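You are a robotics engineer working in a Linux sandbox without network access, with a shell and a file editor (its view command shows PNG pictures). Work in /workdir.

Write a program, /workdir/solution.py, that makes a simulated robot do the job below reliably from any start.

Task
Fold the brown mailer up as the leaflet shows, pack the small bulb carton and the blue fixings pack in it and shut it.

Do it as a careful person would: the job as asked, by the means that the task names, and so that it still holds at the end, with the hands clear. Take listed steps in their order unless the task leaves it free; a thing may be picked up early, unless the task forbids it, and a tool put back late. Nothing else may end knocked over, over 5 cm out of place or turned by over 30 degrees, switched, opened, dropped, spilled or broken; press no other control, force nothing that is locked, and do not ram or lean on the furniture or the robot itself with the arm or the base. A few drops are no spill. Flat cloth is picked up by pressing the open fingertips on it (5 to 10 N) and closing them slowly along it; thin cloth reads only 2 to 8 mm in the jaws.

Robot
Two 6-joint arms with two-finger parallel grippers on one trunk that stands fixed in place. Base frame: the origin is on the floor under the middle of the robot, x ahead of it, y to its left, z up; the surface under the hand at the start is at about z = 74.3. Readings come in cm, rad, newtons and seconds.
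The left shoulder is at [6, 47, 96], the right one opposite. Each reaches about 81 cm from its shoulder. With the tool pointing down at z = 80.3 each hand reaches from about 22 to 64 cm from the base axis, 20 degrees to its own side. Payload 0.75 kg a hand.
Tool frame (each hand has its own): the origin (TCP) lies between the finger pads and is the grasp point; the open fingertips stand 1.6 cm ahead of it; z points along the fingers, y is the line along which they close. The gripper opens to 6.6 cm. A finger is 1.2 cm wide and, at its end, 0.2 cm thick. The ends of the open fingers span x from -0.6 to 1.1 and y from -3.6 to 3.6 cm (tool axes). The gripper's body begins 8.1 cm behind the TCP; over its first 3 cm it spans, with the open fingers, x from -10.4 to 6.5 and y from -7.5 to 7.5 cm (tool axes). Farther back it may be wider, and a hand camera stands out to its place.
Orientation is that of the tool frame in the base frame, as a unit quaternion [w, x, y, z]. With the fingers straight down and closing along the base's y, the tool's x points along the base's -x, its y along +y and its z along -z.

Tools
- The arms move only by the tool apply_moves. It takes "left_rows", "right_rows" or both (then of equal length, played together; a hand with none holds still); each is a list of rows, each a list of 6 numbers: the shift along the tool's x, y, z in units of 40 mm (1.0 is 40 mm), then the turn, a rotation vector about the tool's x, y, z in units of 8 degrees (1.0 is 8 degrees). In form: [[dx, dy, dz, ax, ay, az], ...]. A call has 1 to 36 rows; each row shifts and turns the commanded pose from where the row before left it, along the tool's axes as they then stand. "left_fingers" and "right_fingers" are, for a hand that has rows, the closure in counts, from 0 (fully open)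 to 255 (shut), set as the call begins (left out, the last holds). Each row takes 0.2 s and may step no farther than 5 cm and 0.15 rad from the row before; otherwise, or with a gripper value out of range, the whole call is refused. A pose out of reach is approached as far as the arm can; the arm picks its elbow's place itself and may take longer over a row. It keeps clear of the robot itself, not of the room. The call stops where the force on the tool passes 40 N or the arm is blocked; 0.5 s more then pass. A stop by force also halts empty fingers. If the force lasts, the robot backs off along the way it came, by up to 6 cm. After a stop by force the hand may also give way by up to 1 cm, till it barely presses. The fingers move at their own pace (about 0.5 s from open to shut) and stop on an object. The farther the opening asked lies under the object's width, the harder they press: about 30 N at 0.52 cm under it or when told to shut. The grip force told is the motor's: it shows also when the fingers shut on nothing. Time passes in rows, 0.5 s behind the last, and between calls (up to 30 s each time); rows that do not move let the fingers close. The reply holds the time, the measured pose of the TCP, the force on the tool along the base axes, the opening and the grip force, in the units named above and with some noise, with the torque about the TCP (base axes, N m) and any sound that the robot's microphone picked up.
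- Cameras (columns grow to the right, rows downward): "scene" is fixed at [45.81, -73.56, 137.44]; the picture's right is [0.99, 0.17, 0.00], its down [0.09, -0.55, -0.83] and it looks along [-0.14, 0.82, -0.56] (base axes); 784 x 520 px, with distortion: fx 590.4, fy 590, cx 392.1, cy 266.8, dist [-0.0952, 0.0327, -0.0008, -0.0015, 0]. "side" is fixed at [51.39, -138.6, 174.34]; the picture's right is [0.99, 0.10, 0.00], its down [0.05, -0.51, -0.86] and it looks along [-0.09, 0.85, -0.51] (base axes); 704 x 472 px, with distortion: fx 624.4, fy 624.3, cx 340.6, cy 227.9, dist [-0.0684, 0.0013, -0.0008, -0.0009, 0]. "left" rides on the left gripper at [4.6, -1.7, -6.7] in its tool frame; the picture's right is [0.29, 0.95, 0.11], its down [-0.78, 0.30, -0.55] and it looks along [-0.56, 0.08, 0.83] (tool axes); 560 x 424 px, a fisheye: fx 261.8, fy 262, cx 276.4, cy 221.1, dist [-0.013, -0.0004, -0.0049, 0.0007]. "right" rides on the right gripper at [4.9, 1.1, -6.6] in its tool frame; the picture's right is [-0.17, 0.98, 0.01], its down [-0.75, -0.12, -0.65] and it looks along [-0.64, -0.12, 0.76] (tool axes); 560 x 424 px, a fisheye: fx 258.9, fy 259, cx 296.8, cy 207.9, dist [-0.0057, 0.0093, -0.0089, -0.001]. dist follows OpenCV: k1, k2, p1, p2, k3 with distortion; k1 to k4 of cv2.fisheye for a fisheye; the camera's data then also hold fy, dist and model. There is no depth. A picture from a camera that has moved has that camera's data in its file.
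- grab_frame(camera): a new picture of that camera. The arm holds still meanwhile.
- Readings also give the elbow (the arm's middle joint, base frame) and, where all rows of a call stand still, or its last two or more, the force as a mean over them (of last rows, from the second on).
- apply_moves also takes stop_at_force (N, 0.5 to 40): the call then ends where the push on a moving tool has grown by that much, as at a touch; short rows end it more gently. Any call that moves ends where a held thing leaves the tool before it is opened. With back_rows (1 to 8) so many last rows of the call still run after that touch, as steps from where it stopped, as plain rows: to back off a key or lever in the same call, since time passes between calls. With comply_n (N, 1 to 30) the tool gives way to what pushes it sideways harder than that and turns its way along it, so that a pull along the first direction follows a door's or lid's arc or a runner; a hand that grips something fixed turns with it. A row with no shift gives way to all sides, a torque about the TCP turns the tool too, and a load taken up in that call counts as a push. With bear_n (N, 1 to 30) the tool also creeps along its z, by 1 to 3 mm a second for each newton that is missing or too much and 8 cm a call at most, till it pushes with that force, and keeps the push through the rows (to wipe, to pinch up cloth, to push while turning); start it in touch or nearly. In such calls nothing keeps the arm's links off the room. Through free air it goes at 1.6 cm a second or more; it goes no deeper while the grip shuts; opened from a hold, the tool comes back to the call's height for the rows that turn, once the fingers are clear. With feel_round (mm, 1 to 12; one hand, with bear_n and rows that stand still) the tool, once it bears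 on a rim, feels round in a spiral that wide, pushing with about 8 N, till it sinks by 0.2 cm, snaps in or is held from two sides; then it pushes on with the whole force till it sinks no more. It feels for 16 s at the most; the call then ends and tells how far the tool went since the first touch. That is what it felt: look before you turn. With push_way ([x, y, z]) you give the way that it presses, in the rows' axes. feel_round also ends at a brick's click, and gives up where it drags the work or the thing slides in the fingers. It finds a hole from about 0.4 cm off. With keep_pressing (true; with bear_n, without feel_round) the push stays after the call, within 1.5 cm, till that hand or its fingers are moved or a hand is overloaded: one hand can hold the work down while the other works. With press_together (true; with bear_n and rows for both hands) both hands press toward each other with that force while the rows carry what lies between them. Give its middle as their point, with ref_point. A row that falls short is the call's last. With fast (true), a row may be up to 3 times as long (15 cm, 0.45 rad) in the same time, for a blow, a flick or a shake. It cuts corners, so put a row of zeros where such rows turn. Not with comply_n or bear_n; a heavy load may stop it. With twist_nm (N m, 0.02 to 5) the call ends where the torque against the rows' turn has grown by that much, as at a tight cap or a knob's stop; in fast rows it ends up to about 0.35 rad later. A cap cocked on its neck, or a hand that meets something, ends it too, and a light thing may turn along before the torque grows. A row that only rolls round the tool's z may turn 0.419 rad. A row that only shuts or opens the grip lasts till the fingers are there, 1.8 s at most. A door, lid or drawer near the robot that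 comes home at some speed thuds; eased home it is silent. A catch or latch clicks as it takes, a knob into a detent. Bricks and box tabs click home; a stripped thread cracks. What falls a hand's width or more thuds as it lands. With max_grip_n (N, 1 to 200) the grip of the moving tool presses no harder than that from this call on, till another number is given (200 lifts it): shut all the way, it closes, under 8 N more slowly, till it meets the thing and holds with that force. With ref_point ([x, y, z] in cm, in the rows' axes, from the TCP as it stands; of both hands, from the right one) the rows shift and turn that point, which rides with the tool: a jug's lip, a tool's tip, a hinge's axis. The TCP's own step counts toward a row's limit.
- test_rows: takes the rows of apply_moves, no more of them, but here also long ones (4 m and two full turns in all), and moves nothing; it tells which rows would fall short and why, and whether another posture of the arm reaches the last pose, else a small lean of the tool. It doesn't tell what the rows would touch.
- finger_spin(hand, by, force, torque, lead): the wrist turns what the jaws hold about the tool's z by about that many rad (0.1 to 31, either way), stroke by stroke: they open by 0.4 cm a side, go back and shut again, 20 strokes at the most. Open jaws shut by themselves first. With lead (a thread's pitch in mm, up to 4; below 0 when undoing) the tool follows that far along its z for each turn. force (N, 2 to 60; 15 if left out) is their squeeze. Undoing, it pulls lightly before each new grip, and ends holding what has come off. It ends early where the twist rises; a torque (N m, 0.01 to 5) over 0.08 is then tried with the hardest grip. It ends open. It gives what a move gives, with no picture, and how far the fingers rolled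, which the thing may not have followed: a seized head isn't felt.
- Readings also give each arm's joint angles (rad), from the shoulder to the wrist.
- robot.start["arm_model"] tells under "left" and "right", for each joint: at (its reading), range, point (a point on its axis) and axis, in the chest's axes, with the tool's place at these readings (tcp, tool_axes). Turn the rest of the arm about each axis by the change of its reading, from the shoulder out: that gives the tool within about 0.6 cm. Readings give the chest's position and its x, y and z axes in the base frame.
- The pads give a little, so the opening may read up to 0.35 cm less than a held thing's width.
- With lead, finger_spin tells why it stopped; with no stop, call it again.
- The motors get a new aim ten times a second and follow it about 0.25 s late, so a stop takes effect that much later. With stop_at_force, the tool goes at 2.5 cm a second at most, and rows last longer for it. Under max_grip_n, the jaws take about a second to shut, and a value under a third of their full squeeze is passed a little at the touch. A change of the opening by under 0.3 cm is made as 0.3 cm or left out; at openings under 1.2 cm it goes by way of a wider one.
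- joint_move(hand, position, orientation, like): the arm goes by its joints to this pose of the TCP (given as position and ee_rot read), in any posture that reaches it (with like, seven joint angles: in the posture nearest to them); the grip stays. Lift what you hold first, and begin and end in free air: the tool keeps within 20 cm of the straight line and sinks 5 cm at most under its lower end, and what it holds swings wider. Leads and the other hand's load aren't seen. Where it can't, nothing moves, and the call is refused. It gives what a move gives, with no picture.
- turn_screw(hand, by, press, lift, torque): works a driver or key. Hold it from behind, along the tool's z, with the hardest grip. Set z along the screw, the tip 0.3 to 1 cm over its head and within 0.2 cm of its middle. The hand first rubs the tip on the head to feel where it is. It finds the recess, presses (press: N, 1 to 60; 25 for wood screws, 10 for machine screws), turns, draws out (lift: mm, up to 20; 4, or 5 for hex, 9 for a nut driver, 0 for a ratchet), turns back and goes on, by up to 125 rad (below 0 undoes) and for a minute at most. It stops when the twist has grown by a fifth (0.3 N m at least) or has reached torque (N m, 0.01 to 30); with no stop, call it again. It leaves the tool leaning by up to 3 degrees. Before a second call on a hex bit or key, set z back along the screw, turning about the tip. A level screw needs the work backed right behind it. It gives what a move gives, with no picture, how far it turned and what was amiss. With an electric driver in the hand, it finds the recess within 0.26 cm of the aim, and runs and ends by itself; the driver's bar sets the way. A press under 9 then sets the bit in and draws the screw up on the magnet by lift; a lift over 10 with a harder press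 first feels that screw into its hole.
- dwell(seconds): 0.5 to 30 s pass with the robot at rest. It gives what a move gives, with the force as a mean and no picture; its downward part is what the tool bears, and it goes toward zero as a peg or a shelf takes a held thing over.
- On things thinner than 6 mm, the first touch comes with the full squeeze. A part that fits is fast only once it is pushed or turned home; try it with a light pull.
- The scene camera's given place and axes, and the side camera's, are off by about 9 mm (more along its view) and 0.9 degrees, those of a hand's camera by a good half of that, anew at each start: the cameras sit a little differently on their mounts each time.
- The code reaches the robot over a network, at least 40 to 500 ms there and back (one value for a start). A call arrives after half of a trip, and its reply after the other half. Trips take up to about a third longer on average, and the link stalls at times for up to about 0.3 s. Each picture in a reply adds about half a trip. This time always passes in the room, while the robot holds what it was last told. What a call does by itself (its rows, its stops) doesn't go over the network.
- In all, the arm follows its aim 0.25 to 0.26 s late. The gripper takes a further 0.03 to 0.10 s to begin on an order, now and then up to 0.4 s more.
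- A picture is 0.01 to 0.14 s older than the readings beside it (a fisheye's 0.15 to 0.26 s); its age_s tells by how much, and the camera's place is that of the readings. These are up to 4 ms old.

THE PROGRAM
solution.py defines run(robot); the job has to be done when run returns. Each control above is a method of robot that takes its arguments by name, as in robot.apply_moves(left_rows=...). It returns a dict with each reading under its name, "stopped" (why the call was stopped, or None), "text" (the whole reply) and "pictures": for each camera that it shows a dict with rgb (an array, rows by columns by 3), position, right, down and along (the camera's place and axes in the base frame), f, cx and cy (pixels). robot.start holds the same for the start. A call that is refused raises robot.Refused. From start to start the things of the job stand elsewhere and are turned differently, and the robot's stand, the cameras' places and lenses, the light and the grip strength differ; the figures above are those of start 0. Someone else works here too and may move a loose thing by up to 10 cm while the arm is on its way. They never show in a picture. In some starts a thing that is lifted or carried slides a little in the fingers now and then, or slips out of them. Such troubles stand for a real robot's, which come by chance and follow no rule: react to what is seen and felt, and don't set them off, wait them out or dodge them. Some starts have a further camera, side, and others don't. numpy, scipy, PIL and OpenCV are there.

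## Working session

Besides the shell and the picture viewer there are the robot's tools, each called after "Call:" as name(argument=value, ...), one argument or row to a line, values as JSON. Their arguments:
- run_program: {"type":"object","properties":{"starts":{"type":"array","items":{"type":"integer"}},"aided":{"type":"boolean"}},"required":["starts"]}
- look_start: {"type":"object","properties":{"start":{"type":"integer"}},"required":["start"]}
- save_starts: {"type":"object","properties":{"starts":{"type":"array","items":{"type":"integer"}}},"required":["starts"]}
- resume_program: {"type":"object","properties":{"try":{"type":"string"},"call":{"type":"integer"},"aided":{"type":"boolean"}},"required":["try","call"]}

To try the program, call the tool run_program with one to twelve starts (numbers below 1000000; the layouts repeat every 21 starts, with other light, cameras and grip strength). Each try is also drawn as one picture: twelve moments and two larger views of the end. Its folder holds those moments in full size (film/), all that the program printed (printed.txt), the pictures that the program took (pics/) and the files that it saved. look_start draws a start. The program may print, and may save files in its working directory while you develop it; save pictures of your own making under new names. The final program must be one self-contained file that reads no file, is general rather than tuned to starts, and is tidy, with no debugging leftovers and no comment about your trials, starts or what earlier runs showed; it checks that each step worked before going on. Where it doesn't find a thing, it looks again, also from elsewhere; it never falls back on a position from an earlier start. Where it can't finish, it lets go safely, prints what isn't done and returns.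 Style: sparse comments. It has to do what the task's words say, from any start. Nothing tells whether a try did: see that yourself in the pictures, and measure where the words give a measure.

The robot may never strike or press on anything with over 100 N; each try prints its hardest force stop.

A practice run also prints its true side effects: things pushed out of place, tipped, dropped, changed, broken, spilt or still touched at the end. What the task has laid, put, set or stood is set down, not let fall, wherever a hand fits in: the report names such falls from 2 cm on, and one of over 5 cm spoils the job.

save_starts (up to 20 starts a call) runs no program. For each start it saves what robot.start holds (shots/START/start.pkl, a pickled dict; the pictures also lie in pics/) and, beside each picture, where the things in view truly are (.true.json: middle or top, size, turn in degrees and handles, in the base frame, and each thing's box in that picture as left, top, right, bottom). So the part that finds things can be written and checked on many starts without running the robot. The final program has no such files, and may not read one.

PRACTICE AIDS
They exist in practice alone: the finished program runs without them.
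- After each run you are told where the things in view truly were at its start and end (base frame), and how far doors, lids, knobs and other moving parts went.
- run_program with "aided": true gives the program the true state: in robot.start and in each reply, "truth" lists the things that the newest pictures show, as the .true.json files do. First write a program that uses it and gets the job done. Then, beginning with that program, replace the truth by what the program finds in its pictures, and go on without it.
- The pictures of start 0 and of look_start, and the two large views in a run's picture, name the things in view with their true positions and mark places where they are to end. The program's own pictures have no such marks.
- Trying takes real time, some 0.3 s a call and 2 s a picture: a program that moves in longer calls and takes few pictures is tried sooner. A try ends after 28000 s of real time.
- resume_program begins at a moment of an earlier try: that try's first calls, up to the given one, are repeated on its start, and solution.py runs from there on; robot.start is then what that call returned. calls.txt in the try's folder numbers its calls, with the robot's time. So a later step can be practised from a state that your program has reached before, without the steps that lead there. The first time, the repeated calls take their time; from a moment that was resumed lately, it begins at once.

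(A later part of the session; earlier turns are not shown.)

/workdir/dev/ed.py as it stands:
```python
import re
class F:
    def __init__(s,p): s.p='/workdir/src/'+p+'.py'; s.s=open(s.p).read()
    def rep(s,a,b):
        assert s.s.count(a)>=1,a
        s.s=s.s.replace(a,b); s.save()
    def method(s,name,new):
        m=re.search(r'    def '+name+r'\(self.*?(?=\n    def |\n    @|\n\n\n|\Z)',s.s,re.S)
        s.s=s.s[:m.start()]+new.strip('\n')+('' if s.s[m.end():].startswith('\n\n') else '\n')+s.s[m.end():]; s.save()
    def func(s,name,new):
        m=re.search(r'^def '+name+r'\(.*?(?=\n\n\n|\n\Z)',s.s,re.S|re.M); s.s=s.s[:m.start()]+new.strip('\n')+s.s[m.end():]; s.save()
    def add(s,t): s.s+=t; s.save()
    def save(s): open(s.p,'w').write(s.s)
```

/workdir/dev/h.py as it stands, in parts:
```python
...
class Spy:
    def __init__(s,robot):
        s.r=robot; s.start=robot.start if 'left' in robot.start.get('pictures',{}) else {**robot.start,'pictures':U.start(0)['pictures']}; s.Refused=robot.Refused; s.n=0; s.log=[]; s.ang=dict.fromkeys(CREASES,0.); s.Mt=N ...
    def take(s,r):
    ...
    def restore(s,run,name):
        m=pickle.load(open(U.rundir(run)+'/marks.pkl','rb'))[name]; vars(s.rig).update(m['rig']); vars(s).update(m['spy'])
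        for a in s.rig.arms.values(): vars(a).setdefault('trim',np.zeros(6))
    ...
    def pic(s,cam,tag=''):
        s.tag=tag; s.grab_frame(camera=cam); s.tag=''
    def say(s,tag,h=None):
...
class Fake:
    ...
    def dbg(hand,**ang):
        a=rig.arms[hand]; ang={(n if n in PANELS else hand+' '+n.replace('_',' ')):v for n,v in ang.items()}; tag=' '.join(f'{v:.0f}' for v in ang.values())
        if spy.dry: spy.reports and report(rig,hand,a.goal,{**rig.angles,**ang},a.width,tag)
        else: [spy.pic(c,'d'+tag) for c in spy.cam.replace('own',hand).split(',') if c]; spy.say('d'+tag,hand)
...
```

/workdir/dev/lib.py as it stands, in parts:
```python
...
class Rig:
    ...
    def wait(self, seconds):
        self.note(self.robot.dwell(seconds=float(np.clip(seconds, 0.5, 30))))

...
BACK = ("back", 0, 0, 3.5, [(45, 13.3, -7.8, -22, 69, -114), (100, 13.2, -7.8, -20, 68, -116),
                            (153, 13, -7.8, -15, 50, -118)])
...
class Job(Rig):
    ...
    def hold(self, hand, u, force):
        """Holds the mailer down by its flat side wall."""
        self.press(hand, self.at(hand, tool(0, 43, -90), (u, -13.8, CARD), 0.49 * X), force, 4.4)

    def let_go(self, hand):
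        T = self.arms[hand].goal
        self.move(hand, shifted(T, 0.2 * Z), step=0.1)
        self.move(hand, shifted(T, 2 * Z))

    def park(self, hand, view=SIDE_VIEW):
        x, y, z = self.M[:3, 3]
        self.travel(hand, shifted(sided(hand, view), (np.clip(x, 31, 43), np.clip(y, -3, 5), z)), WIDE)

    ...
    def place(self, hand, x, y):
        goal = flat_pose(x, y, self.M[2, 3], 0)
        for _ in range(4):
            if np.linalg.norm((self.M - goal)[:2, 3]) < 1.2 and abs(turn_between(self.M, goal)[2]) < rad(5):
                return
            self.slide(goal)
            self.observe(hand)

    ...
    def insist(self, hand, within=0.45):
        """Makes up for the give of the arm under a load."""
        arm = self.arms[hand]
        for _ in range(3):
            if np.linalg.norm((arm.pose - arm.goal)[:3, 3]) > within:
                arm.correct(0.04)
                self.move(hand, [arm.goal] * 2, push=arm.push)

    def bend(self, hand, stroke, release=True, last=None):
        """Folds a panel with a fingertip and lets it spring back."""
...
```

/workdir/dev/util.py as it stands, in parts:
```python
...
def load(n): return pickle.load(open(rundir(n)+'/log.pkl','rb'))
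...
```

```bash
cd /workdir && cat dev/util.py | head -60; cut -c1-170 runs/050_start0/out.txt | sed -n '/lift_back/,$p' | head -90
```

```text
import sys,json,glob,pickle
sys.path.insert(0,'/workdir/dev')
from base import *
np.set_printoptions(precision=2,suppress=True,linewidth=200)
def truth(s):
    T={}
    for f in glob.glob(f'/workdir/shots/{s}/pics/*.true.json'):
        for t in json.load(open(f))['things']: T[t['name']]=t
    return T
CEN={'':(0,0),'back wall':(8.31,0),'front wall':(-8.27,0),'lid':(16.45,0),'tuck flap':(24.27,0)}
for n,sg in (('left',1),('right',-1)):
    CEN.update({n+' back ear':(8.16,sg*11.355),n+' front ear':(-8.16,sg*11.355),n+' inner wall':(0,sg*18.66),n+' outer wall':(0,sg*12.24),n+' wall top':(0,sg*15.48),n+' lid wing':(16.52,sg*10.33)})
def flat_pose(T):
    A=[];B=[]
    for n,c in CEN.items():
        k=('brown mailer '+n).strip()
        if k in T: A.append(c);B.append(T[k]['centre'][:2])
    A=np.array(A);B=np.array(B);a=A-A.mean(0);b=B-B.mean(0)
    th=np.arctan2((a[:,0]*b[:,1]-a[:,1]*b[:,0]).sum(),(a*b).sum())
    R=rotvec(Z*th); p=B.mean(0)-R[:2,:2]@A.mean(0)
    m=T['brown mailer']; z=(m['centre'][2]-0.15+m['foot_top_z'][0])/2
    return pose(R,[p[0],p[1],z])
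def start(s): return pickle.load(open(f'/workdir/shots/{s}/start.pkl','rb'))
def loadpic(path):
    d=json.load(open(path.replace('.png','.json'))); d['rgb']=cv2.imread(path)[:,:,::-1]; return Picture(d)
def rectify(pic,M,ur,vr,ppc,z=0.3):
    u=np.arange(ur[1],ur[0],-1/ppc);v=np.arange(vr[1],vr[0],-1/ppc)
    U,V=np.meshgrid(u,v,indexing='ij')
    px=pic.project(apply(M,np.stack([U,V,0*U+z],-1))).astype(np.float32)
    return cv2.remap(pic.rgb,px[...,0],px[...,1],cv2.INTER_CUBIC)
def save(name,rgb): cv2.imwrite('/workdir/tmp/'+name+'.png',np.ascontiguousarray(rgb[:,:,::-1]))
def grid(ims,n,w=None):
    if w: ims=[cv2.resize(i,(w,int(w*i.shape[0]/i.shape[1])),interpolation=cv2.INTER_AREA if w<i.shape[1] else cv2.INTER_CUBIC) for i in ims]
    h=max(i.shape[0] for i in ims);w=max(i.shape[1] for i in ims)
    ims=[np.pad(i,((0,h-i.shape[0]),(0,w-i.shape[1]),(0,0))) for i in ims]
    while len(ims)%n: ims.append(np.zeros_like(ims[0]))
    return np.vstack([np.hstack(ims[i:i+n]) for i in range(0,len(ims),n)])
def rundir(n):
    n,_,s=str(n).partition('.')
    if n=='l': n=max(int(d.split('/')[-1].split('_')[0]) for d in glob.glob('/workdir/runs/*'))
    return sorted(d for d in glob.glob(f'/workdir/runs/{int(n):03d}_*') if not s or d.split('/')[-1].split('_')[1]=='start'+s)[0]
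def load(n): return pickle.load(open(rundir(n)+'/log.pkl','rb'))
def label(im,t):
    im=im.copy(); cv2.putText(im,str(t),(5,18),0,0.55,(255,255,0),2); return im
169 lift_back dM -0.1,0.4,0.0,0.4 F=1 B=42 lbe=8 rw=1 ro=0
177 d153 l 0.1,8.0,4.3 lag 12,2,2 F 9,-1,2 g0.00 dM -1.0,0.2,0.0,3.3 B=138 L=2 lbe=-3 lw=2 rbe=-4
179 d153 l -1.1,7.9,4.2 lag 0,1,2 F 8,3,6 g0.00 B=144 L=7 lbe=-17 rbe=-16
186 bend B=76 L=1 lbe=-3 rbe=-3
190 d153 l 0.0,7.5,4.8 lag 11,-2,7 F 8,-1,4 g0.00 dM 0.0,0.0,0.0,-0.1 B=142 L=10 lbe=-8 rbe=-9
192 d153 l -1.2,7.7,4.3 lag -1,-1,2 F 5,-2,8 g0.00 dM -0.2,0.1,0.0,0.7 L=14 lbe=-23 rbe=-22
199 bend B=82 L=1 lbe=-3 rbe=-7
220 place dM -1.2,0.1,0.0,1.8 B=77 rfe=1
228 d r -7.9,-6.1,1.4 lag -2,-1,0 F -7,-8,26 g5.95 dM 0.0,0.0,0.0,-0.7 F=28
237 pry dM 0.2,0.1,0.0,-0.7 F=11
245 d158 r 0.6,2.6,4.7 lag -1,3,11 F -14,-17,18 g4.44 dM 0.6,-0.1,0.0,1.8 F=142 lfe=-8 rfe=-8
248 d158 r 0.9,2.5,4.0 lag 2,2,4 F -8,-9,23 g4.34 F=150 lfe=-32 rfe=-32
254 bend F=83 lfe=-13 rfe=-13
275 place dM 0.5,0.0,0.0,0.4 B=76 L=0
283 d156 r 3.9,-5.9,2.5 lag 0,0,1 F -3,-4,4 g0.00 dM 0.0,0.0,0.0,0.0 B=68 rbe=151
283 d156 r 3.9,-5.9,2.5 lag 0,0,1 F -3,-4,4 g0.00
290 bend rbe=77
294 d153 r -3.7,-5.7,2.0 lag -3,3,2 F -3,-3,3 g0.00 F=75 rfe=152
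296 d153 r -3.4,-5.9,1.7 lag -1,1,0 F 0,0,1 g0.00 rfe=149
303 bend rfe=83
316 fold_box F=88
320 d156 l 4.5,5.6,2.5 lag 3,-3,-1 F -4,4,4 g0.00 lbe=156
320 d156 l 4.5,5.6,2.5 lag 3,-3,-1 F -4,4,4 g0.00
327 bend lbe=80
331 d153 l -3.2,5.6,1.5 lag 0,-5,0 F -2,4,2 g0.00 lfe=159
332 d153 l -3.3,5.8,1.4 lag 0,-3,-1 F 3,-2,0 g0.00
339 bend lfe=85
343 d93 l 6.0,7.5,7.6 lag -1,-3,-4 F 8,-2,-6 g0.00 dM 0.0,0.0,0.1,-0.0 tilt1 B=93 lw=3
344 d93 l 5.9,7.6,8.0 lag -2,-2,-1 F 8,-3,-6 g0.00 dM -0.1,0.0,0.2,0.1 tilt2 F=90
351 bend dM 0.0,0.0,0.0,0.0 F=88 B=83 lw=2
355 d105 l 5.0,7.7,8.1 lag 8,-1,2 F 9,-2,0 g0.00 dM -0.4,0.1,0.4,0.6 tilt4 F=92 B=93 L=4 lw=6
358 d105 l 4.4,8.0,8.0 lag 2,2,1 F 11,-1,0 g0.00 dM -0.7,0.3,0.4,2.3 tilt4 L=6 lw=3
365 bend dM -0.4,0.3,0.0,2.3 F=89 B=83 L=1 lw=2
369 d120 l 4.1,8.4,7.8 lag 20,7,7 F 14,-2,1 g0.00 dM -0.9,0.5,0.4,3.4 tilt4 F=92 B=93 L=7 lw=4
372 d120 l 3.5,8.7,7.5 lag 13,10,4 F 13,6,7 g0.00 dM -1.2,0.7,0.2,5.9 tilt2 L=11 lw=2
379 bend dM -0.3,0.3,0.0,1.2 F=88 B=83 L=1
382 d0 l 0.5,18.4,1.2 lag 6,-3,-1 F 0,1,4 g3.50 dM 0.0,0.0,0.0,-0.2 lo=1 li=12
383 d90 17 l 0.3,6.5,9.9 lag 3,-2,-2 F -5,6,2 g3.50 dM 0.1,-0.1,0.0,-1.0 B=80 lbe=89 lfe=89 lo=86 lt=8 li=21
390 raise_side lbe=80 lfe=85 lo=40 lt=1 li=13
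394 d82 5 15 l -0.3,11.5,9.4 lag 2,-3,-2 F -3,6,1 g4.18 dM 0.0,0.0,0.0,-0.0 B=78 lbe=87 lfe=89 lo=82 lt=4 li=17
395 d90 8 18 l -0.1,10.5,7.7 lag 4,-4,0 F -2,6,4 g4.18 lbe=90 lfe=90 lo=90 lt=8 li=20
396 d90 50 20 l -0.1,9.3,6.4 lag 3,-4,-2 F -3,6,6 g4.20 lt=39 li=29
397 d90 75 25 l -0.1,9.0,5.3 lag 4,-1,-3 F -5,7,6 g4.18 lbe=95 lt=66 li=34
398 d90 80 35 l 0.0,7.6,4.3 lag 5,0,-3 F -3,5,4 g4.20 B=80 lbe=97 lt=74 li=42
399 d90 83 55 l -0.1,7.5,2.9 lag 5,-2,-1 F -3,4,3 g4.20 lbe=95 lt=71 li=64
   ! 402 stopped in row 4 (left hand): the held thing left the tool; the commanded pose is now the measured one []
404 d90 90 90 l -0.6,8.8,1.2 lag 1,0,-1 F 6,-9,-11 g0.89 dM 0.1,-0.1,0.2,-0.2 tilt2 F=89 B=81 lbe=90 lt=67 li=113
405 d90 90 90 l -0.5,8.8,1.2 lag 2,0,2 F -3,5,8 g0.84 dM 0.2,-0.1,0.1,-0.4 tilt1
406 d90 90 90 l -0.5,8.9,1.1 lag 2,0,1 F -2,6,12 g0.84 F=88 lt=68 li=112
407 d90 90 90 l -0.5,8.9,1.1 lag 2,0,1 F -3,6,18 g0.86
408 d90 90 90 l -0.4,8.9,1.0 lag 3,0,0 F 8,-10,4 g0.84 lt=67 li=113
409 d90 90 90 l -0.5,9.0,1.0 lag 2,1,0 F -2,6,19 g0.86 dM 0.2,-0.1,0.0,-0.3 B=82 lt=70 li=110
418 lock_side dM 0.4,-0.2,0.0,-1.8 lbe=80 lfe=85 lo=52 lt=39 li=66
423 d82 5 15 l -0.7,11.8,9.5 lag -2,0,-1 F 2,-3,-3 g4.20 dM 0.0,0.0,0.0,0.0
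424 d90 8 18 l -0.6,10.9,7.6 lag -2,0,-1 F -4,5,1 g4.20
425 d90 50 20 l -0.8,9.8,6.3 lag -3,1,-3 F -3,4,2 g4.20 lt=41 li=71
426 d90 75 25 l -0.4,9.4,5.9 lag 1,3,3 F -8,10,18 g4.25 dM 0.2,-0.2,0.0,-1.0 lt=63 li=53
427 d90 80 35 l -0.1,8.0,5.8 lag 4,3,12 F -11,15,26 g4.30 dM 0.4,-0.4,0.0,-1.8 lbe=110 lfe=90 lo=61 lt=92 li=18
   ! 428 stopped in row 7 (left hand): the force on the tool passed its limit at 40 N (the readings are from after the stop); the commanded pose is now the measured one [
429 d90 83 55 l 0.1,7.3,5.8 lag 0,0,0 F 1,-2,5 g4.25 dM 0.6,-0.5,0.0,-2.5 B=84 lbe=128 lfe=87 lo=67 lt=77 li=35
   ! 430 stopped in row 10 (left hand): the force on the tool passed its limit at 40 N (the readings are from after the stop); the commanded pose is now the measured one 
   ! 432 stopped in row 17 (left hand): the force on the tool passed its limit at 40 N (the readings are from after the stop); the commanded pose is now the measured one 
435 d90 90 90 l -0.1,6.9,3.8 lag 6,-20,25 F 6,-12,6 g0.00 dM 0.4,-0.4,0.0,-1.3 B=86 lbe=89 lfe=89 lo=88 lt=96 li=49
436 d90 90 90 l -0.2,7.0,3.7 lag 6,-19,27 F -4,2,29 g0.00 lt=98 li=51
437 d90 90 90 l -0.1,7.1,3.6 lag 6,-17,26 F -4,6,36 g0.00 li=55
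438 d90 90 90 l -0.1,7.2,3.5 lag 6,-17,25 F -6,7,38 g0.00 li=57
   ! 439 stopped in row 2 (left hand): the force on the tool passed its limit at 47 N (the readings are from after the stop); the commanded pose is now the measured one [
440 d90 90 90 l -0.1,7.2,3.5 lag 0,0,0 F -2,3,4 g0.00
441 d90 90 90 l -0.2,7.2,3.5 lag 6,-17,26 F 0,-2,35 g0.00
   ! 442 stopped in row 2 (left hand): the force on the tool passed its limit at 49 N (the readings are from after the stop); the commanded pose is now the measured one [
452 lock_side dM -0.1,0.1,0.0,0.5 B=83 lbe=84 lfe=85 lo=52 lt=58 li=46
456 d82 5 15 l -0.4,11.6,9.6 lag 0,-3,0 F 4,-4,-3 g4.20 dM 0.0,0.0,0.0,0.0
457 d90 8 18 l -0.5,10.9,7.5 lag -1,0,-1 F -2,5,2 g4.20
458 d90 50 20 l -0.6,9.8,6.1 lag -2,1,-5 F -4,5,2 g4.20 lo=53 lt=62 li=49
459 d90 75 25 l -0.4,9.3,5.8 lag 0,2,2 F -8,10,17 g4.22 dM 0.1,-0.1,0.0,-0.5 lbe=90 lo=54 lt=90 li=22
460 d90 80 35 l 0.2,8.1,5.8 lag 7,4,12 F -12,17,27 g4.27 dM 0.4,-0.5,0.0,-1.9 lbe=114 lfe=112 lo=62 lt=97 li=12
   ! 461 stopped in row 6 (left hand): the force on the tool passed its limit at 40 N (the readings are from after the stop); the commanded pose is now the measured one [
462 d90 83 55 l 0.3,7.6,5.8 lag 0,0,0 F 0,-2,6 g4.25 dM 0.5,-0.6,0.0,-2.4 B=84 lbe=116 lfe=96 lo=66 lt=87 li=24
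   ! 463 stopped in row 11 (left hand): the force on the tool passed its limit at 40 N (the readings are from after the stop); the commanded pose is now the measured one 
   ! 465 stopped in row 17 (left hand): the force on the tool passed its limit at 40 N (the readings are from after the stop); the commanded pose is now the measured one 
468 d90 90 90 l 0.4,6.9,4.4 lag 11,-20,31 F 4,-7,15 g0.00 B=86 lbe=92 lfe=91 lo=90 lt=99 li=44
469 d90 90 90 l 0.4,7.0,4.3 lag 11,-19,33 F -7,8,35 g0.00 lt=100 li=47
   ! 470 stopped in row 2 (left hand): the force on the tool passed its limit at 40 N (the readings are from after the stop); the commanded pose is now the measured one [
471 d90 90 90 l 0.4,7.0,4.3 lag 0,0,0 F 0,-2,5 g0.00 lfe=90 lt=98 li=51
   ! 472 stopped in row 5 (left hand): the force on the tool passed its limit at 40 N (the readings are from after the stop); the commanded pose is now the measured one [
473 d90 90 90 l 0.5,7.1,4.2 lag 0,0,0 F 1,-1,3 g0.00 lbe=90 li=55
   ! 474 stopped in row 5 (left hand): the force on the tool passed its limit at 44 N (the readings are from after the stop); the commanded pose is now the measured one [
475 d90 90 90 l 0.4,6.9,4.4 lag 0,0,0 F -1,1,4 g0.00 li=46
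   ! 476 stopped in row 6 (left hand): the force on the tool passed its limit at 40 N (the readings are from after the stop); the commanded pose is now the measured one [
477 d90 90 90 l 0.5,7.1,4.2 lag 0,0,0 F 0,-1,4 g0.00 li=55
```

View /workdir/runs/050_start8/film.png

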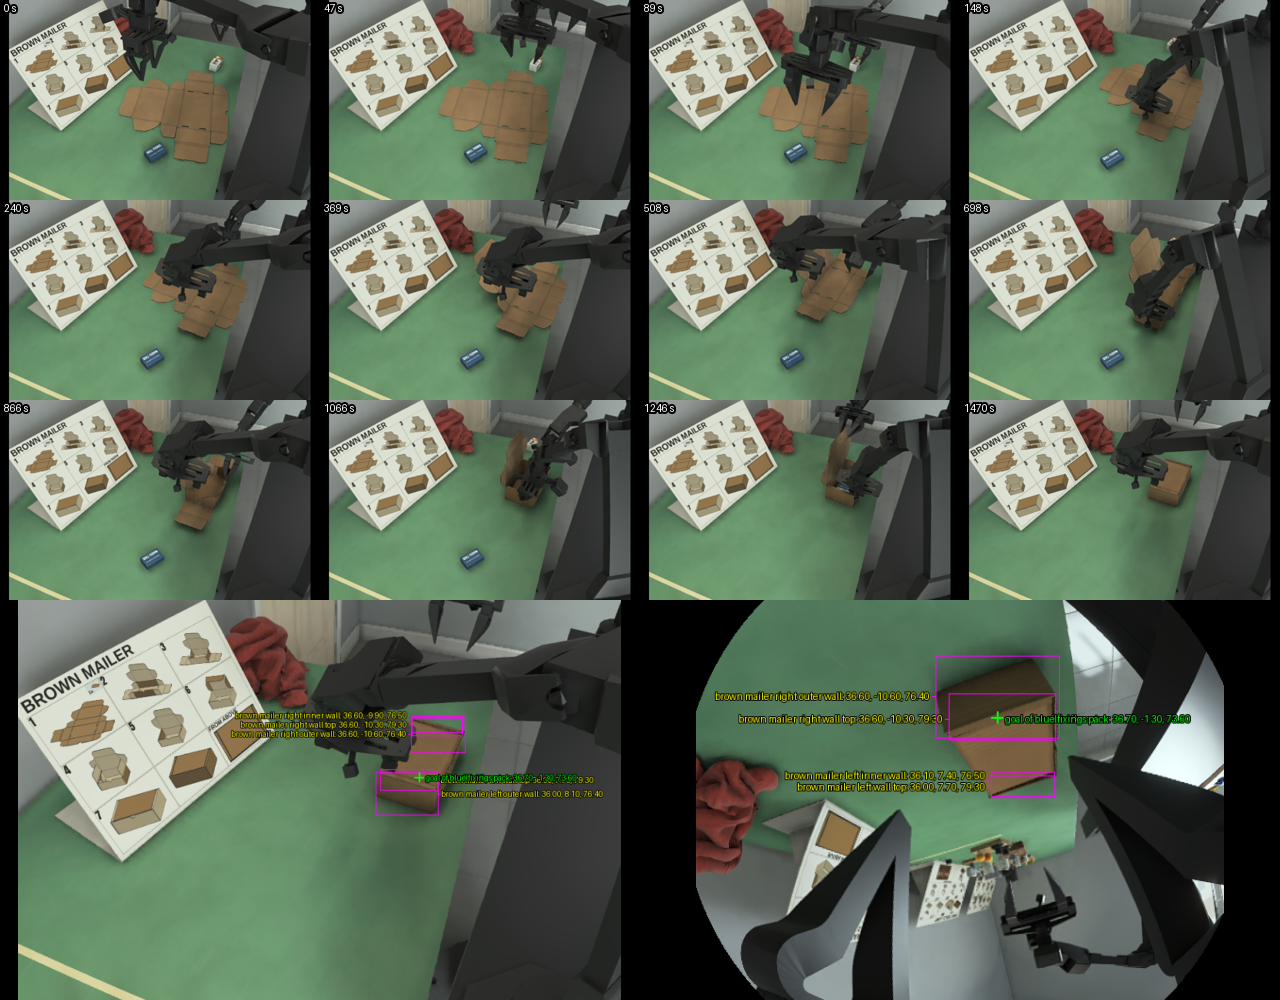

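```bash
cd /workdir && for s in 8 10 11; do echo == $s; cut -c1-150 runs/050_start$s/out.txt | sed -n '/ d0 l/,/pack\|rton/p' | head -52; done
```

```text
== 8
== 10
411 d0 l 0.5,18.7,1.3 lag 5,0,1 F -3,3,3 g3.48 dM 0.0,0.0,0.0,-0.1 li=11
412 d90 17 l 0.3,6.8,10.1 lag 3,1,0 F -5,6,0 g3.48 lbe=88 lfe=89 lo=84 lt=8 li=21
419 raise_side dM 0.1,-0.1,0.0,-0.8 lbe=86 lfe=82 lo=39 lt=1 li=13
423 d82 5 15 l -0.1,11.8,9.7 lag 4,0,1 F -4,6,1 g4.18 dM 0.0,0.0,0.0,-0.0 lbe=87 lfe=88 lo=79 lt=6 li=18
424 d90 8 18 l -0.1,10.7,8.0 lag 4,-2,3 F -3,5,3 g4.18 lbe=89 lfe=89 lo=90
425 d90 50 20 l -0.1,9.5,6.7 lag 4,-2,1 F -1,4,6 g4.18 lt=35 li=27
426 d90 75 25 l -0.1,9.0,5.6 lag 4,0,0 F -2,3,7 g4.20 lt=68
427 d90 80 35 l 0.1,7.9,4.6 lag 5,3,0 F -4,5,4 g4.18 lt=79 li=35
428 d90 83 55 l -0.1,7.6,3.1 lag 4,-1,1 F -2,5,4 g4.20 B=84 lt=88 li=47
432 d90 90 90 l -0.5,8.7,1.5 lag 2,-1,2 F 6,-10,-2 g0.88 dM 0.1,-0.1,0.1,-0.6 lt=72 li=108
433 d90 90 90 l -0.5,8.8,1.5 lag 2,-1,5 F -5,8,20 g0.84 lt=77 li=103
   ! 434 None ['heard: click, click']
434 d90 90 90 l -0.5,8.8,1.4 lag 2,-1,4 F -7,9,25 g0.84 lt=80 li=100
443 lock_side B=88
456 fold_box dM 0.0,0.0,0.1,-0.1 tilt1 lt=82 li=99
459 d0 r 0.8,-19.6,1.1 lag 8,-7,-3 F -6,-10,7 g3.48 dM 0.0,0.0,0.2,-0.1 tilt1
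460 d90 17 r 0.3,-6.8,9.8 lag 3,0,-3 F -6,-6,2 g3.48 dM 0.0,0.0,0.2,-0.1 tilt1 rbe=89 rfe=89 ro=87 rt=7 ri=20
467 raise_side dM 0.0,0.0,0.1,-0.1 tilt1 rbe=83 rfe=83 ro=41 rt=1 ri=14
471 d82 5 15 r -0.3,-11.7,9.3 lag 2,1,-3 F -4,-6,0 g4.16 dM 0.0,0.0,0.3,-0.1 tilt1 rbe=89 rfe=89 ro=82 rt=5 ri=17
472 d90 8 18 r 0.0,-10.8,7.5 lag 4,2,-1 F -5,-7,4 g4.16 dM 0.0,-0.1,0.1,-0.2 tilt1 rbe=90 rfe=90 ro=90 rt=9 ri=20
473 d90 50 20 r 0.0,-9.8,6.4 lag 4,0,-2 F -2,-6,6 g4.18 rt=44 ri=27
474 d90 75 25 r 0.0,-9.2,5.0 lag 4,-1,-6 F -4,-6,6 g4.18 rt=82 ri=25
475 d90 80 35 r 0.0,-7.9,4.2 lag 5,-3,-4 F -4,-6,2 g4.18 rt=95 ri=23
476 d90 83 55 r -0.1,-7.8,2.8 lag 4,0,-2 F -3,-5,2 g4.20 rt=99 ri=36
   ! 479 stopped in row 4 (right hand): the held thing left the tool; the commanded pose is now the measured one []
481 d90 90 90 r -0.8,-8.8,1.3 lag -1,0,0 F 6,11,-8 g0.90 dM -0.3,0.1,0.3,0.1 tilt1 lt=83 li=97 rt=72 ri=108
482 d90 90 90 r -0.8,-9.0,0.8 lag -1,-1,-2 F -3,-5,3 g0.82 dM -0.3,0.1,0.1,0.2 rt=78 ri=102
   ! 483 None ['heard: click, click']
483 d90 90 90 r -0.8,-8.9,0.8 lag -1,-1,-2 F -3,-4,11 g0.84 rt=80 ri=100
492 lock_side dM -0.4,0.1,0.2,0.5 tilt2 B=89 lt=84 li=96 rt=79
504 fold_box dM 0.2,-0.2,0.0,-0.9 F=89
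506 rton [  6.3 -36.8   1.7] -92.0 0 err [ 0.1  0.1 -0.1] 0 [-0.1 -0.  -0. ]
== 11
382 d0 l 0.6,19.4,1.2 lag 6,6,0 F -9,8,12 g3.50
383 d90 17 l 0.4,7.1,10.2 lag 4,3,1 F -5,6,2 g3.50 lbe=88 lfe=89 lo=84 lt=8 li=21
390 raise_side lbe=84 lfe=82 lo=39 lt=1 li=13
394 d82 5 15 l -0.1,11.9,9.5 lag 4,1,0 F -5,6,1 g4.20 B=83 lbe=87 lfe=88 lo=79 lt=6 li=18
395 d90 8 18 l -0.1,11.0,7.7 lag 3,1,1 F -4,6,4 g4.20 lbe=89 lfe=89 lo=89
396 d90 50 20 l -0.1,9.8,6.7 lag 4,1,1 F -2,6,6 g4.20 lo=90 lt=36 li=27
397 d90 75 25 l -0.1,9.3,5.4 lag 3,2,-2 F -3,4,6 g4.23 lt=78 li=24
398 d90 80 35 l 0.1,8.0,4.5 lag 5,4,-1 F -3,5,4 g4.20 lt=89 li=29
399 d90 83 55 l -0.1,7.9,3.1 lag 4,2,1 F -3,4,4 g4.23 B=84 lt=92 li=46
403 d90 90 90 l -0.5,8.8,1.3 lag 2,-1,0 F 4,-6,0 g0.91 B=86 lt=72 li=108
404 d90 90 90 l -0.6,8.9,1.3 lag 1,0,3 F -8,9,21 g0.84 lt=78 li=103
   ! 405 None ['heard: click, click']
405 d90 90 90 l -0.6,8.9,1.3 lag 1,0,3 F -8,10,28 g0.88 lt=80 li=100
414 lock_side B=88 li=99
427 fold_box
430 d0 r 0.6,-20.3,1.1 lag 7,-14,-2 F -10,-16,18 g3.50 dM 0.0,0.0,0.1,-0.1 tilt1 lt=81
431 d90 17 r -0.2,-7.1,9.9 lag -2,-2,-2 F -5,-5,2 g3.50 dM 0.1,0.1,0.3,0.2 tilt2
438 raise_side dM 0.1,0.0,0.2,0.1 tilt2 ro=6 rt=27 ri=12
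441 d6 r 0.0,-17.6,5.1 lag 0,-3,-1 F -4,-2,3 g3.50 dM 0.0,-0.1,0.3,-0.4 tilt2
442 d90 17 r -0.2,-5.6,8.9 lag -2,-2,-4 F -4,-6,1 g3.50 dM 0.0,0.0,0.2,-0.2 tilt2 lt=82
449 raise_side dM 0.0,0.0,0.2,-0.0 tilt2
452 d7 r 0.0,-17.3,5.1 lag 0,-2,-3 F -3,-3,2 g3.50 dM 0.0,-0.1,0.3,-0.4 tilt2
453 d90 17 r -0.2,-5.5,8.8 lag -2,-2,-4 F -4,-6,0 g3.50 dM 0.0,0.0,0.2,-0.2 tilt2
460 raise_side dM 0.0,0.0,0.2,-0.0 tilt2 rt=28
Traceback (most recent call last):
  File "/workdir/dev/h.py", line 121, in launch
    try: main(rig,spy)
         ~~~~^^^^^^^^^
  File "solution.py", line 7, in main
    j.fold_box()
    ~~~~~~~~~~^^
  File "/workdir/dev/lib.py", line 1342, in fold_box
    self.until(hand + " outer", 28, self.raise_side, hand)
    ~~~~~~~~~~^^^^^^^^^^^^^^^^^^^^^^^^^^^^^^^^^^^^^^^^^^^^
  File "/workdir/dev/lib.py", line 932, in until
    raise Stuck(f"the {crease} panel does not stay folded")
lib.Stuck: the right outer panel does not stay folded
```

```bash
cd /workdir && cut -c1-150 runs/050_start8/out.txt | sed -n '/lift_back/,/^5[0-9][0-9] rton/p' | head -72; cat runs/050_start8/printed.txt | head -20; tail -5 runs/050_start8/calls.txt
```

```text
182 lift_back dM 0.2,0.6,0.0,-0.5 F=1 B=43 lbe=10 rw=1 ro=0
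190 d153 l -0.3,8.1,4.3 lag 8,3,2 F 7,1,2 g0.00 dM -0.9,0.2,0.0,3.5 B=139 lbe=-4 lw=2 rbe=-5
193 d153 l -0.9,8.1,4.0 lag 2,4,-1 F 4,10,6 g0.00 dM -1.2,0.2,0.0,4.4 B=141 L=1 lbe=-10 rbe=-9
200 bend B=78 lbe=0 rbe=-1
204 d153 l 0.2,7.7,4.8 lag 14,0,7 F 8,-2,5 g0.00 dM 0.0,0.0,0.0,0.0 B=140 L=8 lbe=-6 rbe=-7
205 d153 l -0.8,7.9,4.3 lag 4,1,3 F 8,0,8 g0.00 B=144 L=13 lbe=-16 rbe=-15
212 bend B=82 L=1 lbe=-3 rbe=-5
233 place dM -2.1,0.5,0.0,-2.2 B=76 L=0 rfe=1
252 place dM -0.1,-0.2,0.0,-1.0
260 d r -8.3,-6.0,1.2 lag -6,0,-2 F -8,-9,26 g5.86 dM 0.0,0.0,0.0,-0.1 F=28
269 pry dM 0.4,0.1,0.0,-0.2 F=11
277 d158 r 0.3,2.6,4.5 lag -4,3,9 F -12,-13,17 g4.46 dM 0.7,-0.1,0.0,2.5 F=142 lfe=-8 lt=1 rfe=-8
280 d158 r 0.8,2.6,3.8 lag 1,3,2 F -5,1,17 g4.37 dM 0.9,0.0,0.0,2.9 F=151 lfe=-34 rfe=-34
286 bend F=85 lfe=-15 rfe=-15
307 place dM 1.6,-0.1,0.0,2.0 B=75
326 place dM 0.0,0.0,0.0,0.6
334 d156 r 4.2,-5.8,2.7 lag 2,2,3 F -4,-3,4 g0.00 dM 0.1,-0.1,0.0,0.0 B=68 rbe=154
334 d156 r 4.2,-5.8,2.7 lag 2,2,3 F -4,-3,4 g0.00
341 bend rbe=80
345 d153 r -3.6,-5.6,2.0 lag -3,5,3 F -2,-4,4 g0.00 F=77 rfe=153
346 d153 r -3.5,-5.7,1.7 lag -2,3,1 F -1,0,1 g0.00 rfe=152
353 bend rfe=83
366 fold_box F=89
370 d156 l 4.4,5.8,2.4 lag 1,-1,-2 F -4,3,4 g0.00 dM 0.0,0.0,0.0,-0.0 lbe=160
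370 d156 l 4.4,5.8,2.4 lag 1,-1,-2 F -4,3,4 g0.00
377 bend lbe=83
381 d153 l -3.5,6.0,1.2 lag -3,-1,-3 F -4,4,3 g0.00 lfe=157
381 d153 l -3.5,6.0,1.2 lag -3,-1,-3 F -4,4,3 g0.00
388 bend lfe=81
392 d93 l 5.7,7.5,7.3 lag -4,-3,-7 F 8,-2,-6 g0.00 dM 0.0,0.0,0.1,0.1 tilt1 B=93 lw=4
394 d93 l 5.9,7.7,8.0 lag -2,-1,0 F 2,0,-5 g0.00
401 bend B=82 lw=1
405 d105 l 4.6,8.0,7.8 lag 4,2,0 F 9,-2,1 g0.00 dM -0.5,0.1,0.6,0.9 tilt5 F=92 B=92 L=2 lw=6
407 d105 l 4.5,8.1,7.8 lag 4,3,-1 F 10,-2,-2 g0.00 dM -0.6,0.2,0.6,1.2 tilt5
414 bend dM -0.2,0.2,0.0,1.5 F=88 B=82 lw=2
418 d120 l 4.0,8.5,7.3 lag 19,7,1 F 13,-1,0 g0.00 dM -0.9,0.4,0.6,2.7 tilt5 F=92 B=93 lw=6
421 d120 l 3.0,8.5,7.3 lag 9,8,1 F 14,6,2 g0.00 dM -1.4,0.8,0.8,5.5 tilt7 lw=2
428 bend dM -0.3,0.4,0.0,1.9 F=87 B=82
431 d1 l 0.0,18.6,1.1 lag 0,-2,-4 F -4,3,3 g3.48 dM 0.0,0.0,0.0,-0.1
432 d90 17 l 0.0,6.8,9.9 lag 0,1,-2 F -6,5,2 g3.48 dM 0.1,-0.1,0.0,-0.9 B=81 lbe=88 lfe=89 lo=86 lt=8 li=21
439 raise_side lbe=83 lfe=82 lo=40 lt=1 li=14
443 d82 5 15 l -0.5,11.9,9.3 lag 0,0,-3 F -4,4,0 g4.16 dM 0.0,0.0,0.0,0.1 lbe=87 lfe=88 lo=81 lt=4 li=17
444 d90 8 18 l -0.4,10.7,7.5 lag 0,-2,-2 F -4,6,4 g4.13 lbe=90 lfe=90 lo=90 lt=8 li=20
445 d90 50 20 l -0.4,9.5,6.2 lag 0,-2,-4 F -3,6,6 g4.16 lt=50 li=27
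446 d90 75 25 l -0.4,9.0,5.2 lag 1,0,-4 F -3,4,8 g4.19 lt=63 li=48
447 d90 80 35 l -0.4,7.7,4.2 lag 1,1,-4 F -3,6,4 g4.19 lt=69 li=52
448 d90 83 55 l -0.5,7.6,2.8 lag 0,-1,-2 F -2,5,3 g4.19 B=82 lt=78 li=62
   ! 451 stopped in row 4 (left hand): the held thing left the tool; the commanded pose is now the measured one []
453 d90 90 90 l -1.0,8.7,1.4 lag -2,-2,0 F 5,-10,-11 g0.89 dM 0.1,-0.3,0.3,0.4 tilt2 lt=69 li=111
454 d90 90 90 l -1.1,8.6,1.1 lag -4,-3,1 F -2,-1,3 g0.84 dM 0.1,-0.3,0.1,0.3 lt=70 li=110
455 d90 90 90 l -1.1,8.6,0.9 lag -4,-3,-1 F -4,4,11 g0.84 lt=74 li=106
456 d90 90 90 l -1.0,8.6,0.9 lag -3,-3,0 F -4,3,14 g0.86 lt=76 li=105
457 d90 90 90 l -1.1,8.6,0.9 lag -3,-3,-1 F 4,-10,4 g0.84
458 d90 90 90 l -1.1,8.7,0.8 lag -4,-2,-2 F -4,3,18 g0.89 lt=78 li=103
467 lock_side dM 0.4,-0.8,0.1,-2.2 L=1 lt=75
482 fold_box dM 0.1,-0.1,0.1,-0.2 tilt1 lt=78
485 d1 r 0.0,-18.7,1.4 lag 0,1,-1 F -4,-2,4 g3.48 dM 0.0,0.0,0.2,-0.1 tilt1
486 d90 17 r 0.1,-6.9,10.1 lag 1,-2,0 F -5,-6,1 g3.51 dM 0.0,0.0,0.2,-0.1 tilt1 rbe=89 rfe=89 ro=86 rt=7 ri=21
493 raise_side dM 0.0,0.0,0.1,0.2 tilt1 lt=79 li=102 rbe=80 rfe=83 ro=40 rt=1 ri=14
497 d82 5 15 r -0.6,-11.8,9.5 lag -1,0,0 F -5,-6,0 g4.19 dM 0.0,0.0,0.2,-0.3 tilt1 rbe=88 rfe=88 ro=80 rt=4 ri=17
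498 d90 8 18 r -0.5,-11.0,7.6 lag -1,0,-1 F -3,-6,4 g4.16 rbe=90 rfe=90 ro=90
499 d90 50 20 r -0.5,-9.7,6.6 lag -1,0,0 F -3,-5,6 g4.19 dM 0.0,-0.1,0.0,-0.3 rt=39 ri=28
500 d90 75 25 r -0.5,-9.3,5.3 lag -1,-2,-3 F -4,-6,6 g4.19 rt=78 ri=26
501 d90 80 35 r -0.3,-8.0,4.3 lag 2,-3,-3 F -4,-5,4 g4.21 rt=88 ri=31
502 d90 83 55 r -0.5,-7.8,2.9 lag 0,-1,-1 F -3,-5,4 g4.21 rt=91 ri=47
   ! 505 stopped in row 4 (right hand): the held thing left the tool; the commanded pose is now the measured one []
   ! 507 None ['heard: click, click']
507 d90 90 90 r -0.8,-8.8,1.5 lag -1,0,2 F 5,7,-7 g0.89 dM 0.0,0.0,0.1,-0.0 tilt1 B=85 lt=80 li=100 rt=69 ri=111
508 d90 90 90 r -0.7,-8.9,1.2 lag 0,0,2 F -5,-6,7 g0.84 dM 0.1,0.0,0.0,0.6 rt=74 ri=106
509 d90 90 90 r -0.7,-8.9,1.2 lag 0,0,3 F -6,-7,16 g0.84 rt=78 ri=103
519 lock_side dM 0.1,0.0,0.1,0.4 tilt1 B=87
532 fold_box dM 0.0,-0.2,0.0,-0.1
705 1463.0 s apply_moves
706 1466.1 s apply_moves
707 1466.4 s grab_frame
708 1469.7 s apply_moves
709 1470.0 s grab_frame
```

```bash
cd /workdir && cat dev/dry; python3 - <<'E'
import sys; sys.path.insert(0,'dev')
from ed import F
f=F('50_job')
f.rep("""            self.insist(hand)
            self.dbg(hand, **{panel: last})
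""","""            self.insist(hand)
            self.dbg(hand, **{panel: last})
            if linger:
                self.wait(linger)
                self.dbg(hand, **{panel: last})
""")
f.rep("def bend(self, hand, stroke, release=True, last=None):","def bend(self, hand, stroke, release=True, last=None, linger=0):")
E
dev/build; python3 -c "
import sys; sys.path.insert(0,'dev')
from h import *
print(list(pickle.load(open('runs/050_start0/marks.pkl','rb'))))"
dev/mk 0 <<'E'
def main(j,s):
    s.restore('50.0','lift_back169')
    j.views=lambda h:(j.park(h),s.pic('scene'))
    j.hold('right',-2.3,16)
    j.bend('left',BACK,linger=20)
    for k in range(3):
        j.wait(15); s.say('wait')
    j.bend('left',BACK,linger=20)
    for k in range(3):
        j.wait(15); s.say('wait')
    j.let_go('right')
    j.place('right',42.8,0.5)
E
```

```text
#!/bin/bash
/workdir/dev/build; cd /workdir/tmp; python3 -c "
import sys; sys.path[:0]=['/workdir/dev','/workdir']
import h,solution
h.Spy.say=lambda *a:None
solution.run(h.Fake(${1:-7}))"
['place66', 'place85', 'pry105', 'pry125', 'pry143', 'lift_back169', 'bend186', 'bend199', 'place220', 'pry237', 'bend254', 'place275', 'bend290', 'bend303', 'fold_box316', 'bend327', 'bend339', 'bend351', 'bend365', 'bend379', 'raise_side390', 'lock_side418', 'lock_side452', 'lock_side487']
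   warn 175: {'ltable': 0.81} ['bend', 'travel', 'sweep']
   warn 176: {'ltable': -0.1} ['bend', 'move']
   warn 177: {'ltable': -0.1} ['bend']
calls 215 time 203
```

Call:
resume_program(
  try="050_start0",
  call=169,
  aided=true,
)

```text
start 0: the program crashed; ended at 286 s after 0 calls; force stops 0; side effects: none; picture: runs/051_start0/film.png
truly, at the start (base frame, cm): brown mailer middle [37.2, 3.2, 74.5], turned -48.0 degrees; small bulb carton middle [38.0, -24.3, 75.9], turned -74.0 degrees; brown mailer inside top [37.5, 3.4, 74.6], turned -48.0 degrees; blue fixings pack middle [30.0, 40.4, 75.2], turned -111.0 degrees; brown mailer left back ear middle [35.7, 17.1, 74.5], turned to 0.0 degrees (shut 90.0, open 0.0); brown mailer left lid wing middle [42.7, 21.9, 74.5], turned to 0.0 degrees (shut 90.0, open 0.0); brown mailer right front ear middle [38.6, -10.7, 74.5], turned to -0.0 degrees (shut 90.0, open 0.0); brown mailer left wall top middle [26.9, 14.8, 74.5], turned to 0.0 degrees (shut 90.0, open 0.0); brown mailer left inner wall middle [24.8, 17.1, 74.5], turned to 0.0 degrees (shut 90.0, open 0.0); brown mailer left outer wall middle [29.0, 12.3, 74.5], turned to -0.0 degrees (shut 90.0, open 0.0); brown mailer front wall middle [31.0, -2.3, 74.5], turned to 0.0 degrees (shut 90.0, open 0.0); brown mailer right outer wall middle [45.3, -6.0, 74.5], turned to -0.0 degrees (shut 90.0, open 0.0); brown mailer back wall middle [43.4, 8.7, 74.5], turned to -0.0 degrees (shut 90.0, open 0.0); brown mailer right wall top middle [47.5, -8.4, 74.5], turned to 0.0 degrees (shut 90.0, open 0.0); brown mailer lid middle [49.5, 14.1, 74.5], turned to -0.0 degrees (shut 90.0, open 0.0); brown mailer right inner wall middle [49.6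, -10.8, 74.5], turned to 0.0 degrees (shut 90.0, open 0.0)
truly, at the end (base frame, cm): brown mailer middle [34.0, 3.4, 74.5], turned -90.0 degrees; small bulb carton middle [28.3, -29.0, 75.9], turned -75.0 degrees; brown mailer inside top [34.4, 3.4, 74.6], turned -90.0 degrees; blue fixings pack middle [30.0, 40.4, 75.2], turned -111.0 degrees; brown mailer left inner wall middle [34.1, 22.0, 75.0], turned to 10.8 degrees (shut 90.0, open 0.0); brown mailer left lid wing middle [47.6, 13.6, 82.0], turned to 0.1 degrees (shut 90.0, open 0.0); brown mailer right inner wall middle [33.9, -15.2, 75.1], turned to 10.9 degrees (shut 90.0, open 0.0); brown mailer left wall top middle [34.0, 18.9, 74.5], turned to -0.0 degrees (shut 90.0, open 0.0); brown mailer right lid wing middle [47.5, -7.0, 82.0], turned to 1.4 degrees (shut 90.0, open 0.0); brown mailer left back ear middle [41.2, 14.7, 76.6], turned to 8.4 degrees (shut 90.0, open 0.0); brown mailer right wall top middle [33.9, -12.1, 74.5], turned to 0.2 degrees (shut 90.0, open 0.0); brown mailer left outer wall middle [34.0, 15.6, 74.5], turned to 0.1 degrees (shut 90.0, open 0.0); brown mailer right back ear middle [41.3, -8.0, 76.4], turned to 1.4 degrees (shut 90.0, open 0.0); brown mailer right outer wall middle [33.9, -8.9, 74.5], turned to 0.4 degrees (shut 90.0, open 0.0); brown mailer left front ear middle [25.9, 14.8, 74.5], turned to 0.1 degrees (shut 90.0, open 0.0); brown mailer right front ear middle [25.8, -7.9, 74.6], turned to 1.3 degrees (shut 90.0, open 0.0)
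truly, parts that move: brown mailer left back ear turns from 90 (shut) to 0 (open) degrees: 0 at the start, -4 to 47.7 on the way, 8.4 at the end; brown mailer left lid wing turns from 90 (shut) to 0 (open) degrees: 0 at the start, 0 to 0.1 on the way, 0.1 at the end; brown mailer right front ear turns from 90 (shut) to 0 (open) degrees: -0 at the start, -0 to 3.7 on the way, 1.3 at the end; brown mailer left wall top turns from 90 (shut) to 0 (open) degrees: 0 at the start, -0.2 to 0.2 on the way, -0 at the end; brown mailer left inner wall turns from 90 (shut) to 0 (open) degrees: 0 at the start, 0 to 29.1 on the way, 10.8 at the end; brown mailer left outer wall turns from 90 (shut) to 0 (open) degrees: -0 at the start, -0 to 0.2 on the way, 0.1 at the end; brown mailer front wall turns from 90 (shut) to 0 (open) degrees: 0 at the start, 0 to 1.6 on the way, 1.3 at the end; brown mailer right outer wall turns from 90 (shut) to 0 (open) degrees: -0 at the start, -0 to 4 on the way, 0.4 at the end
Traceback (most recent call last):
  File "solution.py", line 3, in run
    def run(robot): launch(robot,main)
                    ~~~~~~^^^^^^^^^^^^
  File "/workdir/dev/h.py", line 95, in launch
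    spy=Spy(robot); rig=spy.rig=(cls or getattr(lib,'Job',Rig))(spy)
                                ~~~~~~~~~~~~~~~~~~~~~~~~~~~~~~~^^^^^
  File "/workdir/dev/lib.py", line 644, in __init__
    arm.mount = inv(arm.pose) @ Picture(robot.start["pictures"][hand]).T
                                        ~~~~~~~~~~~~~~~~~~~~~~~^^^^^^
KeyError: 'right'
```

```bash
cd /workdir && dev/o
```

```text
== runs/051_start0sed: can't read runs/051_start0/out.txt: No such file or directory
```

```bash
cd /workdir && sed -i "s/robot.start if 'left' in robot.start.get('pictures',{}) else/robot.start if {'left','right'}<=set(robot.start.get('pictures',{})) else/" dev/h.py
```

```text
(no output)
```

Call:
resume_program(
  try="050_start0",
  call=169,
  aided=true,
)

```text
start 0: the program ran to its end; ended at 498 s after 49 calls; force stops 0; side effects: none; picture: runs/052_start0/film.png
truly, at the start (base frame, cm): brown mailer middle [37.2, 3.2, 74.5], turned -48.0 degrees; small bulb carton middle [38.0, -24.3, 75.9], turned -74.0 degrees; brown mailer inside top [37.5, 3.4, 74.6], turned -48.0 degrees; blue fixings pack middle [30.0, 40.4, 75.2], turned -111.0 degrees; brown mailer left back ear middle [35.7, 17.1, 74.5], turned to 0.0 degrees (shut 90.0, open 0.0); brown mailer left lid wing middle [42.7, 21.9, 74.5], turned to 0.0 degrees (shut 90.0, open 0.0); brown mailer right front ear middle [38.6, -10.7, 74.5], turned to -0.0 degrees (shut 90.0, open 0.0); brown mailer left wall top middle [26.9, 14.8, 74.5], turned to 0.0 degrees (shut 90.0, open 0.0); brown mailer left inner wall middle [24.8, 17.1, 74.5], turned to 0.0 degrees (shut 90.0, open 0.0); brown mailer left outer wall middle [29.0, 12.3, 74.5], turned to -0.0 degrees (shut 90.0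, open 0.0); brown mailer front wall middle [31.0, -2.3, 74.5], turned to 0.0 degrees (shut 90.0, open 0.0); brown mailer right outer wall middle [45.3, -6.0, 74.5], turned to -0.0 degrees (shut 90.0, open 0.0); brown mailer back wall middle [43.4, 8.7, 74.5], turned to -0.0 degrees (shut 90.0, open 0.0); brown mailer right wall top middle [47.5, -8.4, 74.5], turned to 0.0 degrees (shut 90.0, open 0.0); brown mailer lid middle [49.5, 14.1, 74.5], turned to -0.0 degrees (shut 90.0, open 0.0); brown mailer right inner wall middle [49.6, -10.8, 74.5], turned to 0.0 degrees (shut 90.0, open 0.0)
truly, at the end (base frame, cm): brown mailer middle [42.2, 0.9, 74.5], turned -91.0 degrees; small bulb carton middle [28.3, -29.0, 75.9], turned -75.0 degrees; brown mailer inside top [42.6, 0.9, 74.6], turned -91.0 degrees; blue fixings pack middle [30.0, 40.4, 75.2], turned -111.0 degrees; brown mailer left outer wall middle [42.4, 13.2, 74.5], turned to -0.0 degrees (shut 90.0, open 0.0); brown mailer left wall top middle [42.4, 16.4, 74.5], turned to 0.1 degrees (shut 90.0, open 0.0); brown mailer left back ear middle [48.3, 12.2, 77.2], turned to -5.5 degrees (shut 90.0, open 0.0); brown mailer left inner wall middle [42.5, 19.5, 75.0], turned to 10.9 degrees (shut 90.0, open 0.0); brown mailer left lid wing middle [48.9, 11.1, 85.5], turned to 1.4 degrees (shut 90.0, open 0.0); brown mailer left front ear middle [34.2, 12.4, 74.5], turned to 0.1 degrees (shut 90.0, open 0.0); brown mailer right lid wing middle [48.7, -9.5, 85.5], turned to 1.3 degrees (shut 90.0, open 0.0); brown mailer back wall middle [48.0, 0.8, 77.4], turned to 83.6 degrees (shut 90.0, open 0.0); brown mailer lid middle [48.8, 0.8, 85.5], turned to 0.6 degrees (shut 90.0, open 0.0); brown mailer front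 wall middle [34.0, 1.0, 74.5], turned to 1.1 degrees (shut 90.0, open 0.0); brown mailer right inner wall middle [42.0, -17.7, 75.1], turned to 10.9 degrees (shut 90.0, open 0.0); brown mailer right back ear middle [48.4, -10.5, 77.2], turned to -13.4 degrees (shut 90.0, open 0.0)
truly, parts that move: brown mailer left back ear turns from 90 (shut) to 0 (open) degrees: 0 at the start, -28.3 to 8.4 on the way, -5.5 at the end; brown mailer left lid wing turns from 90 (shut) to 0 (open) degrees: 0 at the start, 0 to 1.6 on the way, 1.4 at the end; brown mailer right front ear turns from 90 (shut) to 0 (open) degrees: -0 at the start, -0 to 1.4 on the way, 1.2 at the end; brown mailer left wall top turns from 90 (shut) to 0 (open) degrees: 0 at the start, 0 to 0.1 on the way, 0.1 at the end; brown mailer left inner wall turns from 90 (shut) to 0 (open) degrees: 0 at the start, 0 to 10.9 on the way, 10.9 at the end; brown mailer left outer wall turns from 90 (shut) to 0 (open) degrees: -0 at the start, -0 to 0.1 on the way, -0 at the end; brown mailer front wall turns from 90 (shut) to 0 (open) degrees: 0 at the start, 0 to 1.3 on the way, 1.1 at the end; brown mailer right outer wall turns from 90 (shut) to 0 (open) degrees: -0 at the start, -0 to 0.4 on the way, 0 at the end
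```

```bash
cd /workdir && dev/o
```

```text
== runs/052_start0
177 d153 l 0.2,8.0,4.4 lag 13,2,3 F 8,0,1 g0.00 dM -0.8,0.2,0.0,2.9 F=1 B=138 L=2 lbe=-3 lw=2 li=11 rbe=-4 rfe=1 rw=1 ri=11
179 d153 l -1.3,7.9,4.3 lag -2,1,2 F 2,6,10 g0.00 B=144 L=8 lbe=-16 rbe=-15
180 d153 l -1.6,7.9,4.1 lag -5,1,0 F 3,5,6 g0.00 B=147 lbe=-27 rbe=-26
185 bend B=88 L=2 lbe=-4 rbe=-12
186 wait dM 0.0,0.0,0.0,-0.0
187 wait
188 wait
192 d153 l -0.1,7.6,4.7 lag 10,-2,6 F 8,-2,3 g0.00 B=143 L=9 lbe=-11 rbe=-15
193 d153 l -1.1,7.6,4.4 lag 1,-2,3 F 5,-2,6 g0.00 L=14 lbe=-20 rbe=-21
194 d153 l -1.4,7.5,4.3 lag -3,-3,2 F 3,-1,6 g0.00 L=12 lbe=-28 rbe=-28
199 bend B=88 L=2 lbe=-6 rbe=-13
200 wait
201 wait
202 wait
218 place dM -0.7,0.1,0.0,-0.1 B=84
```

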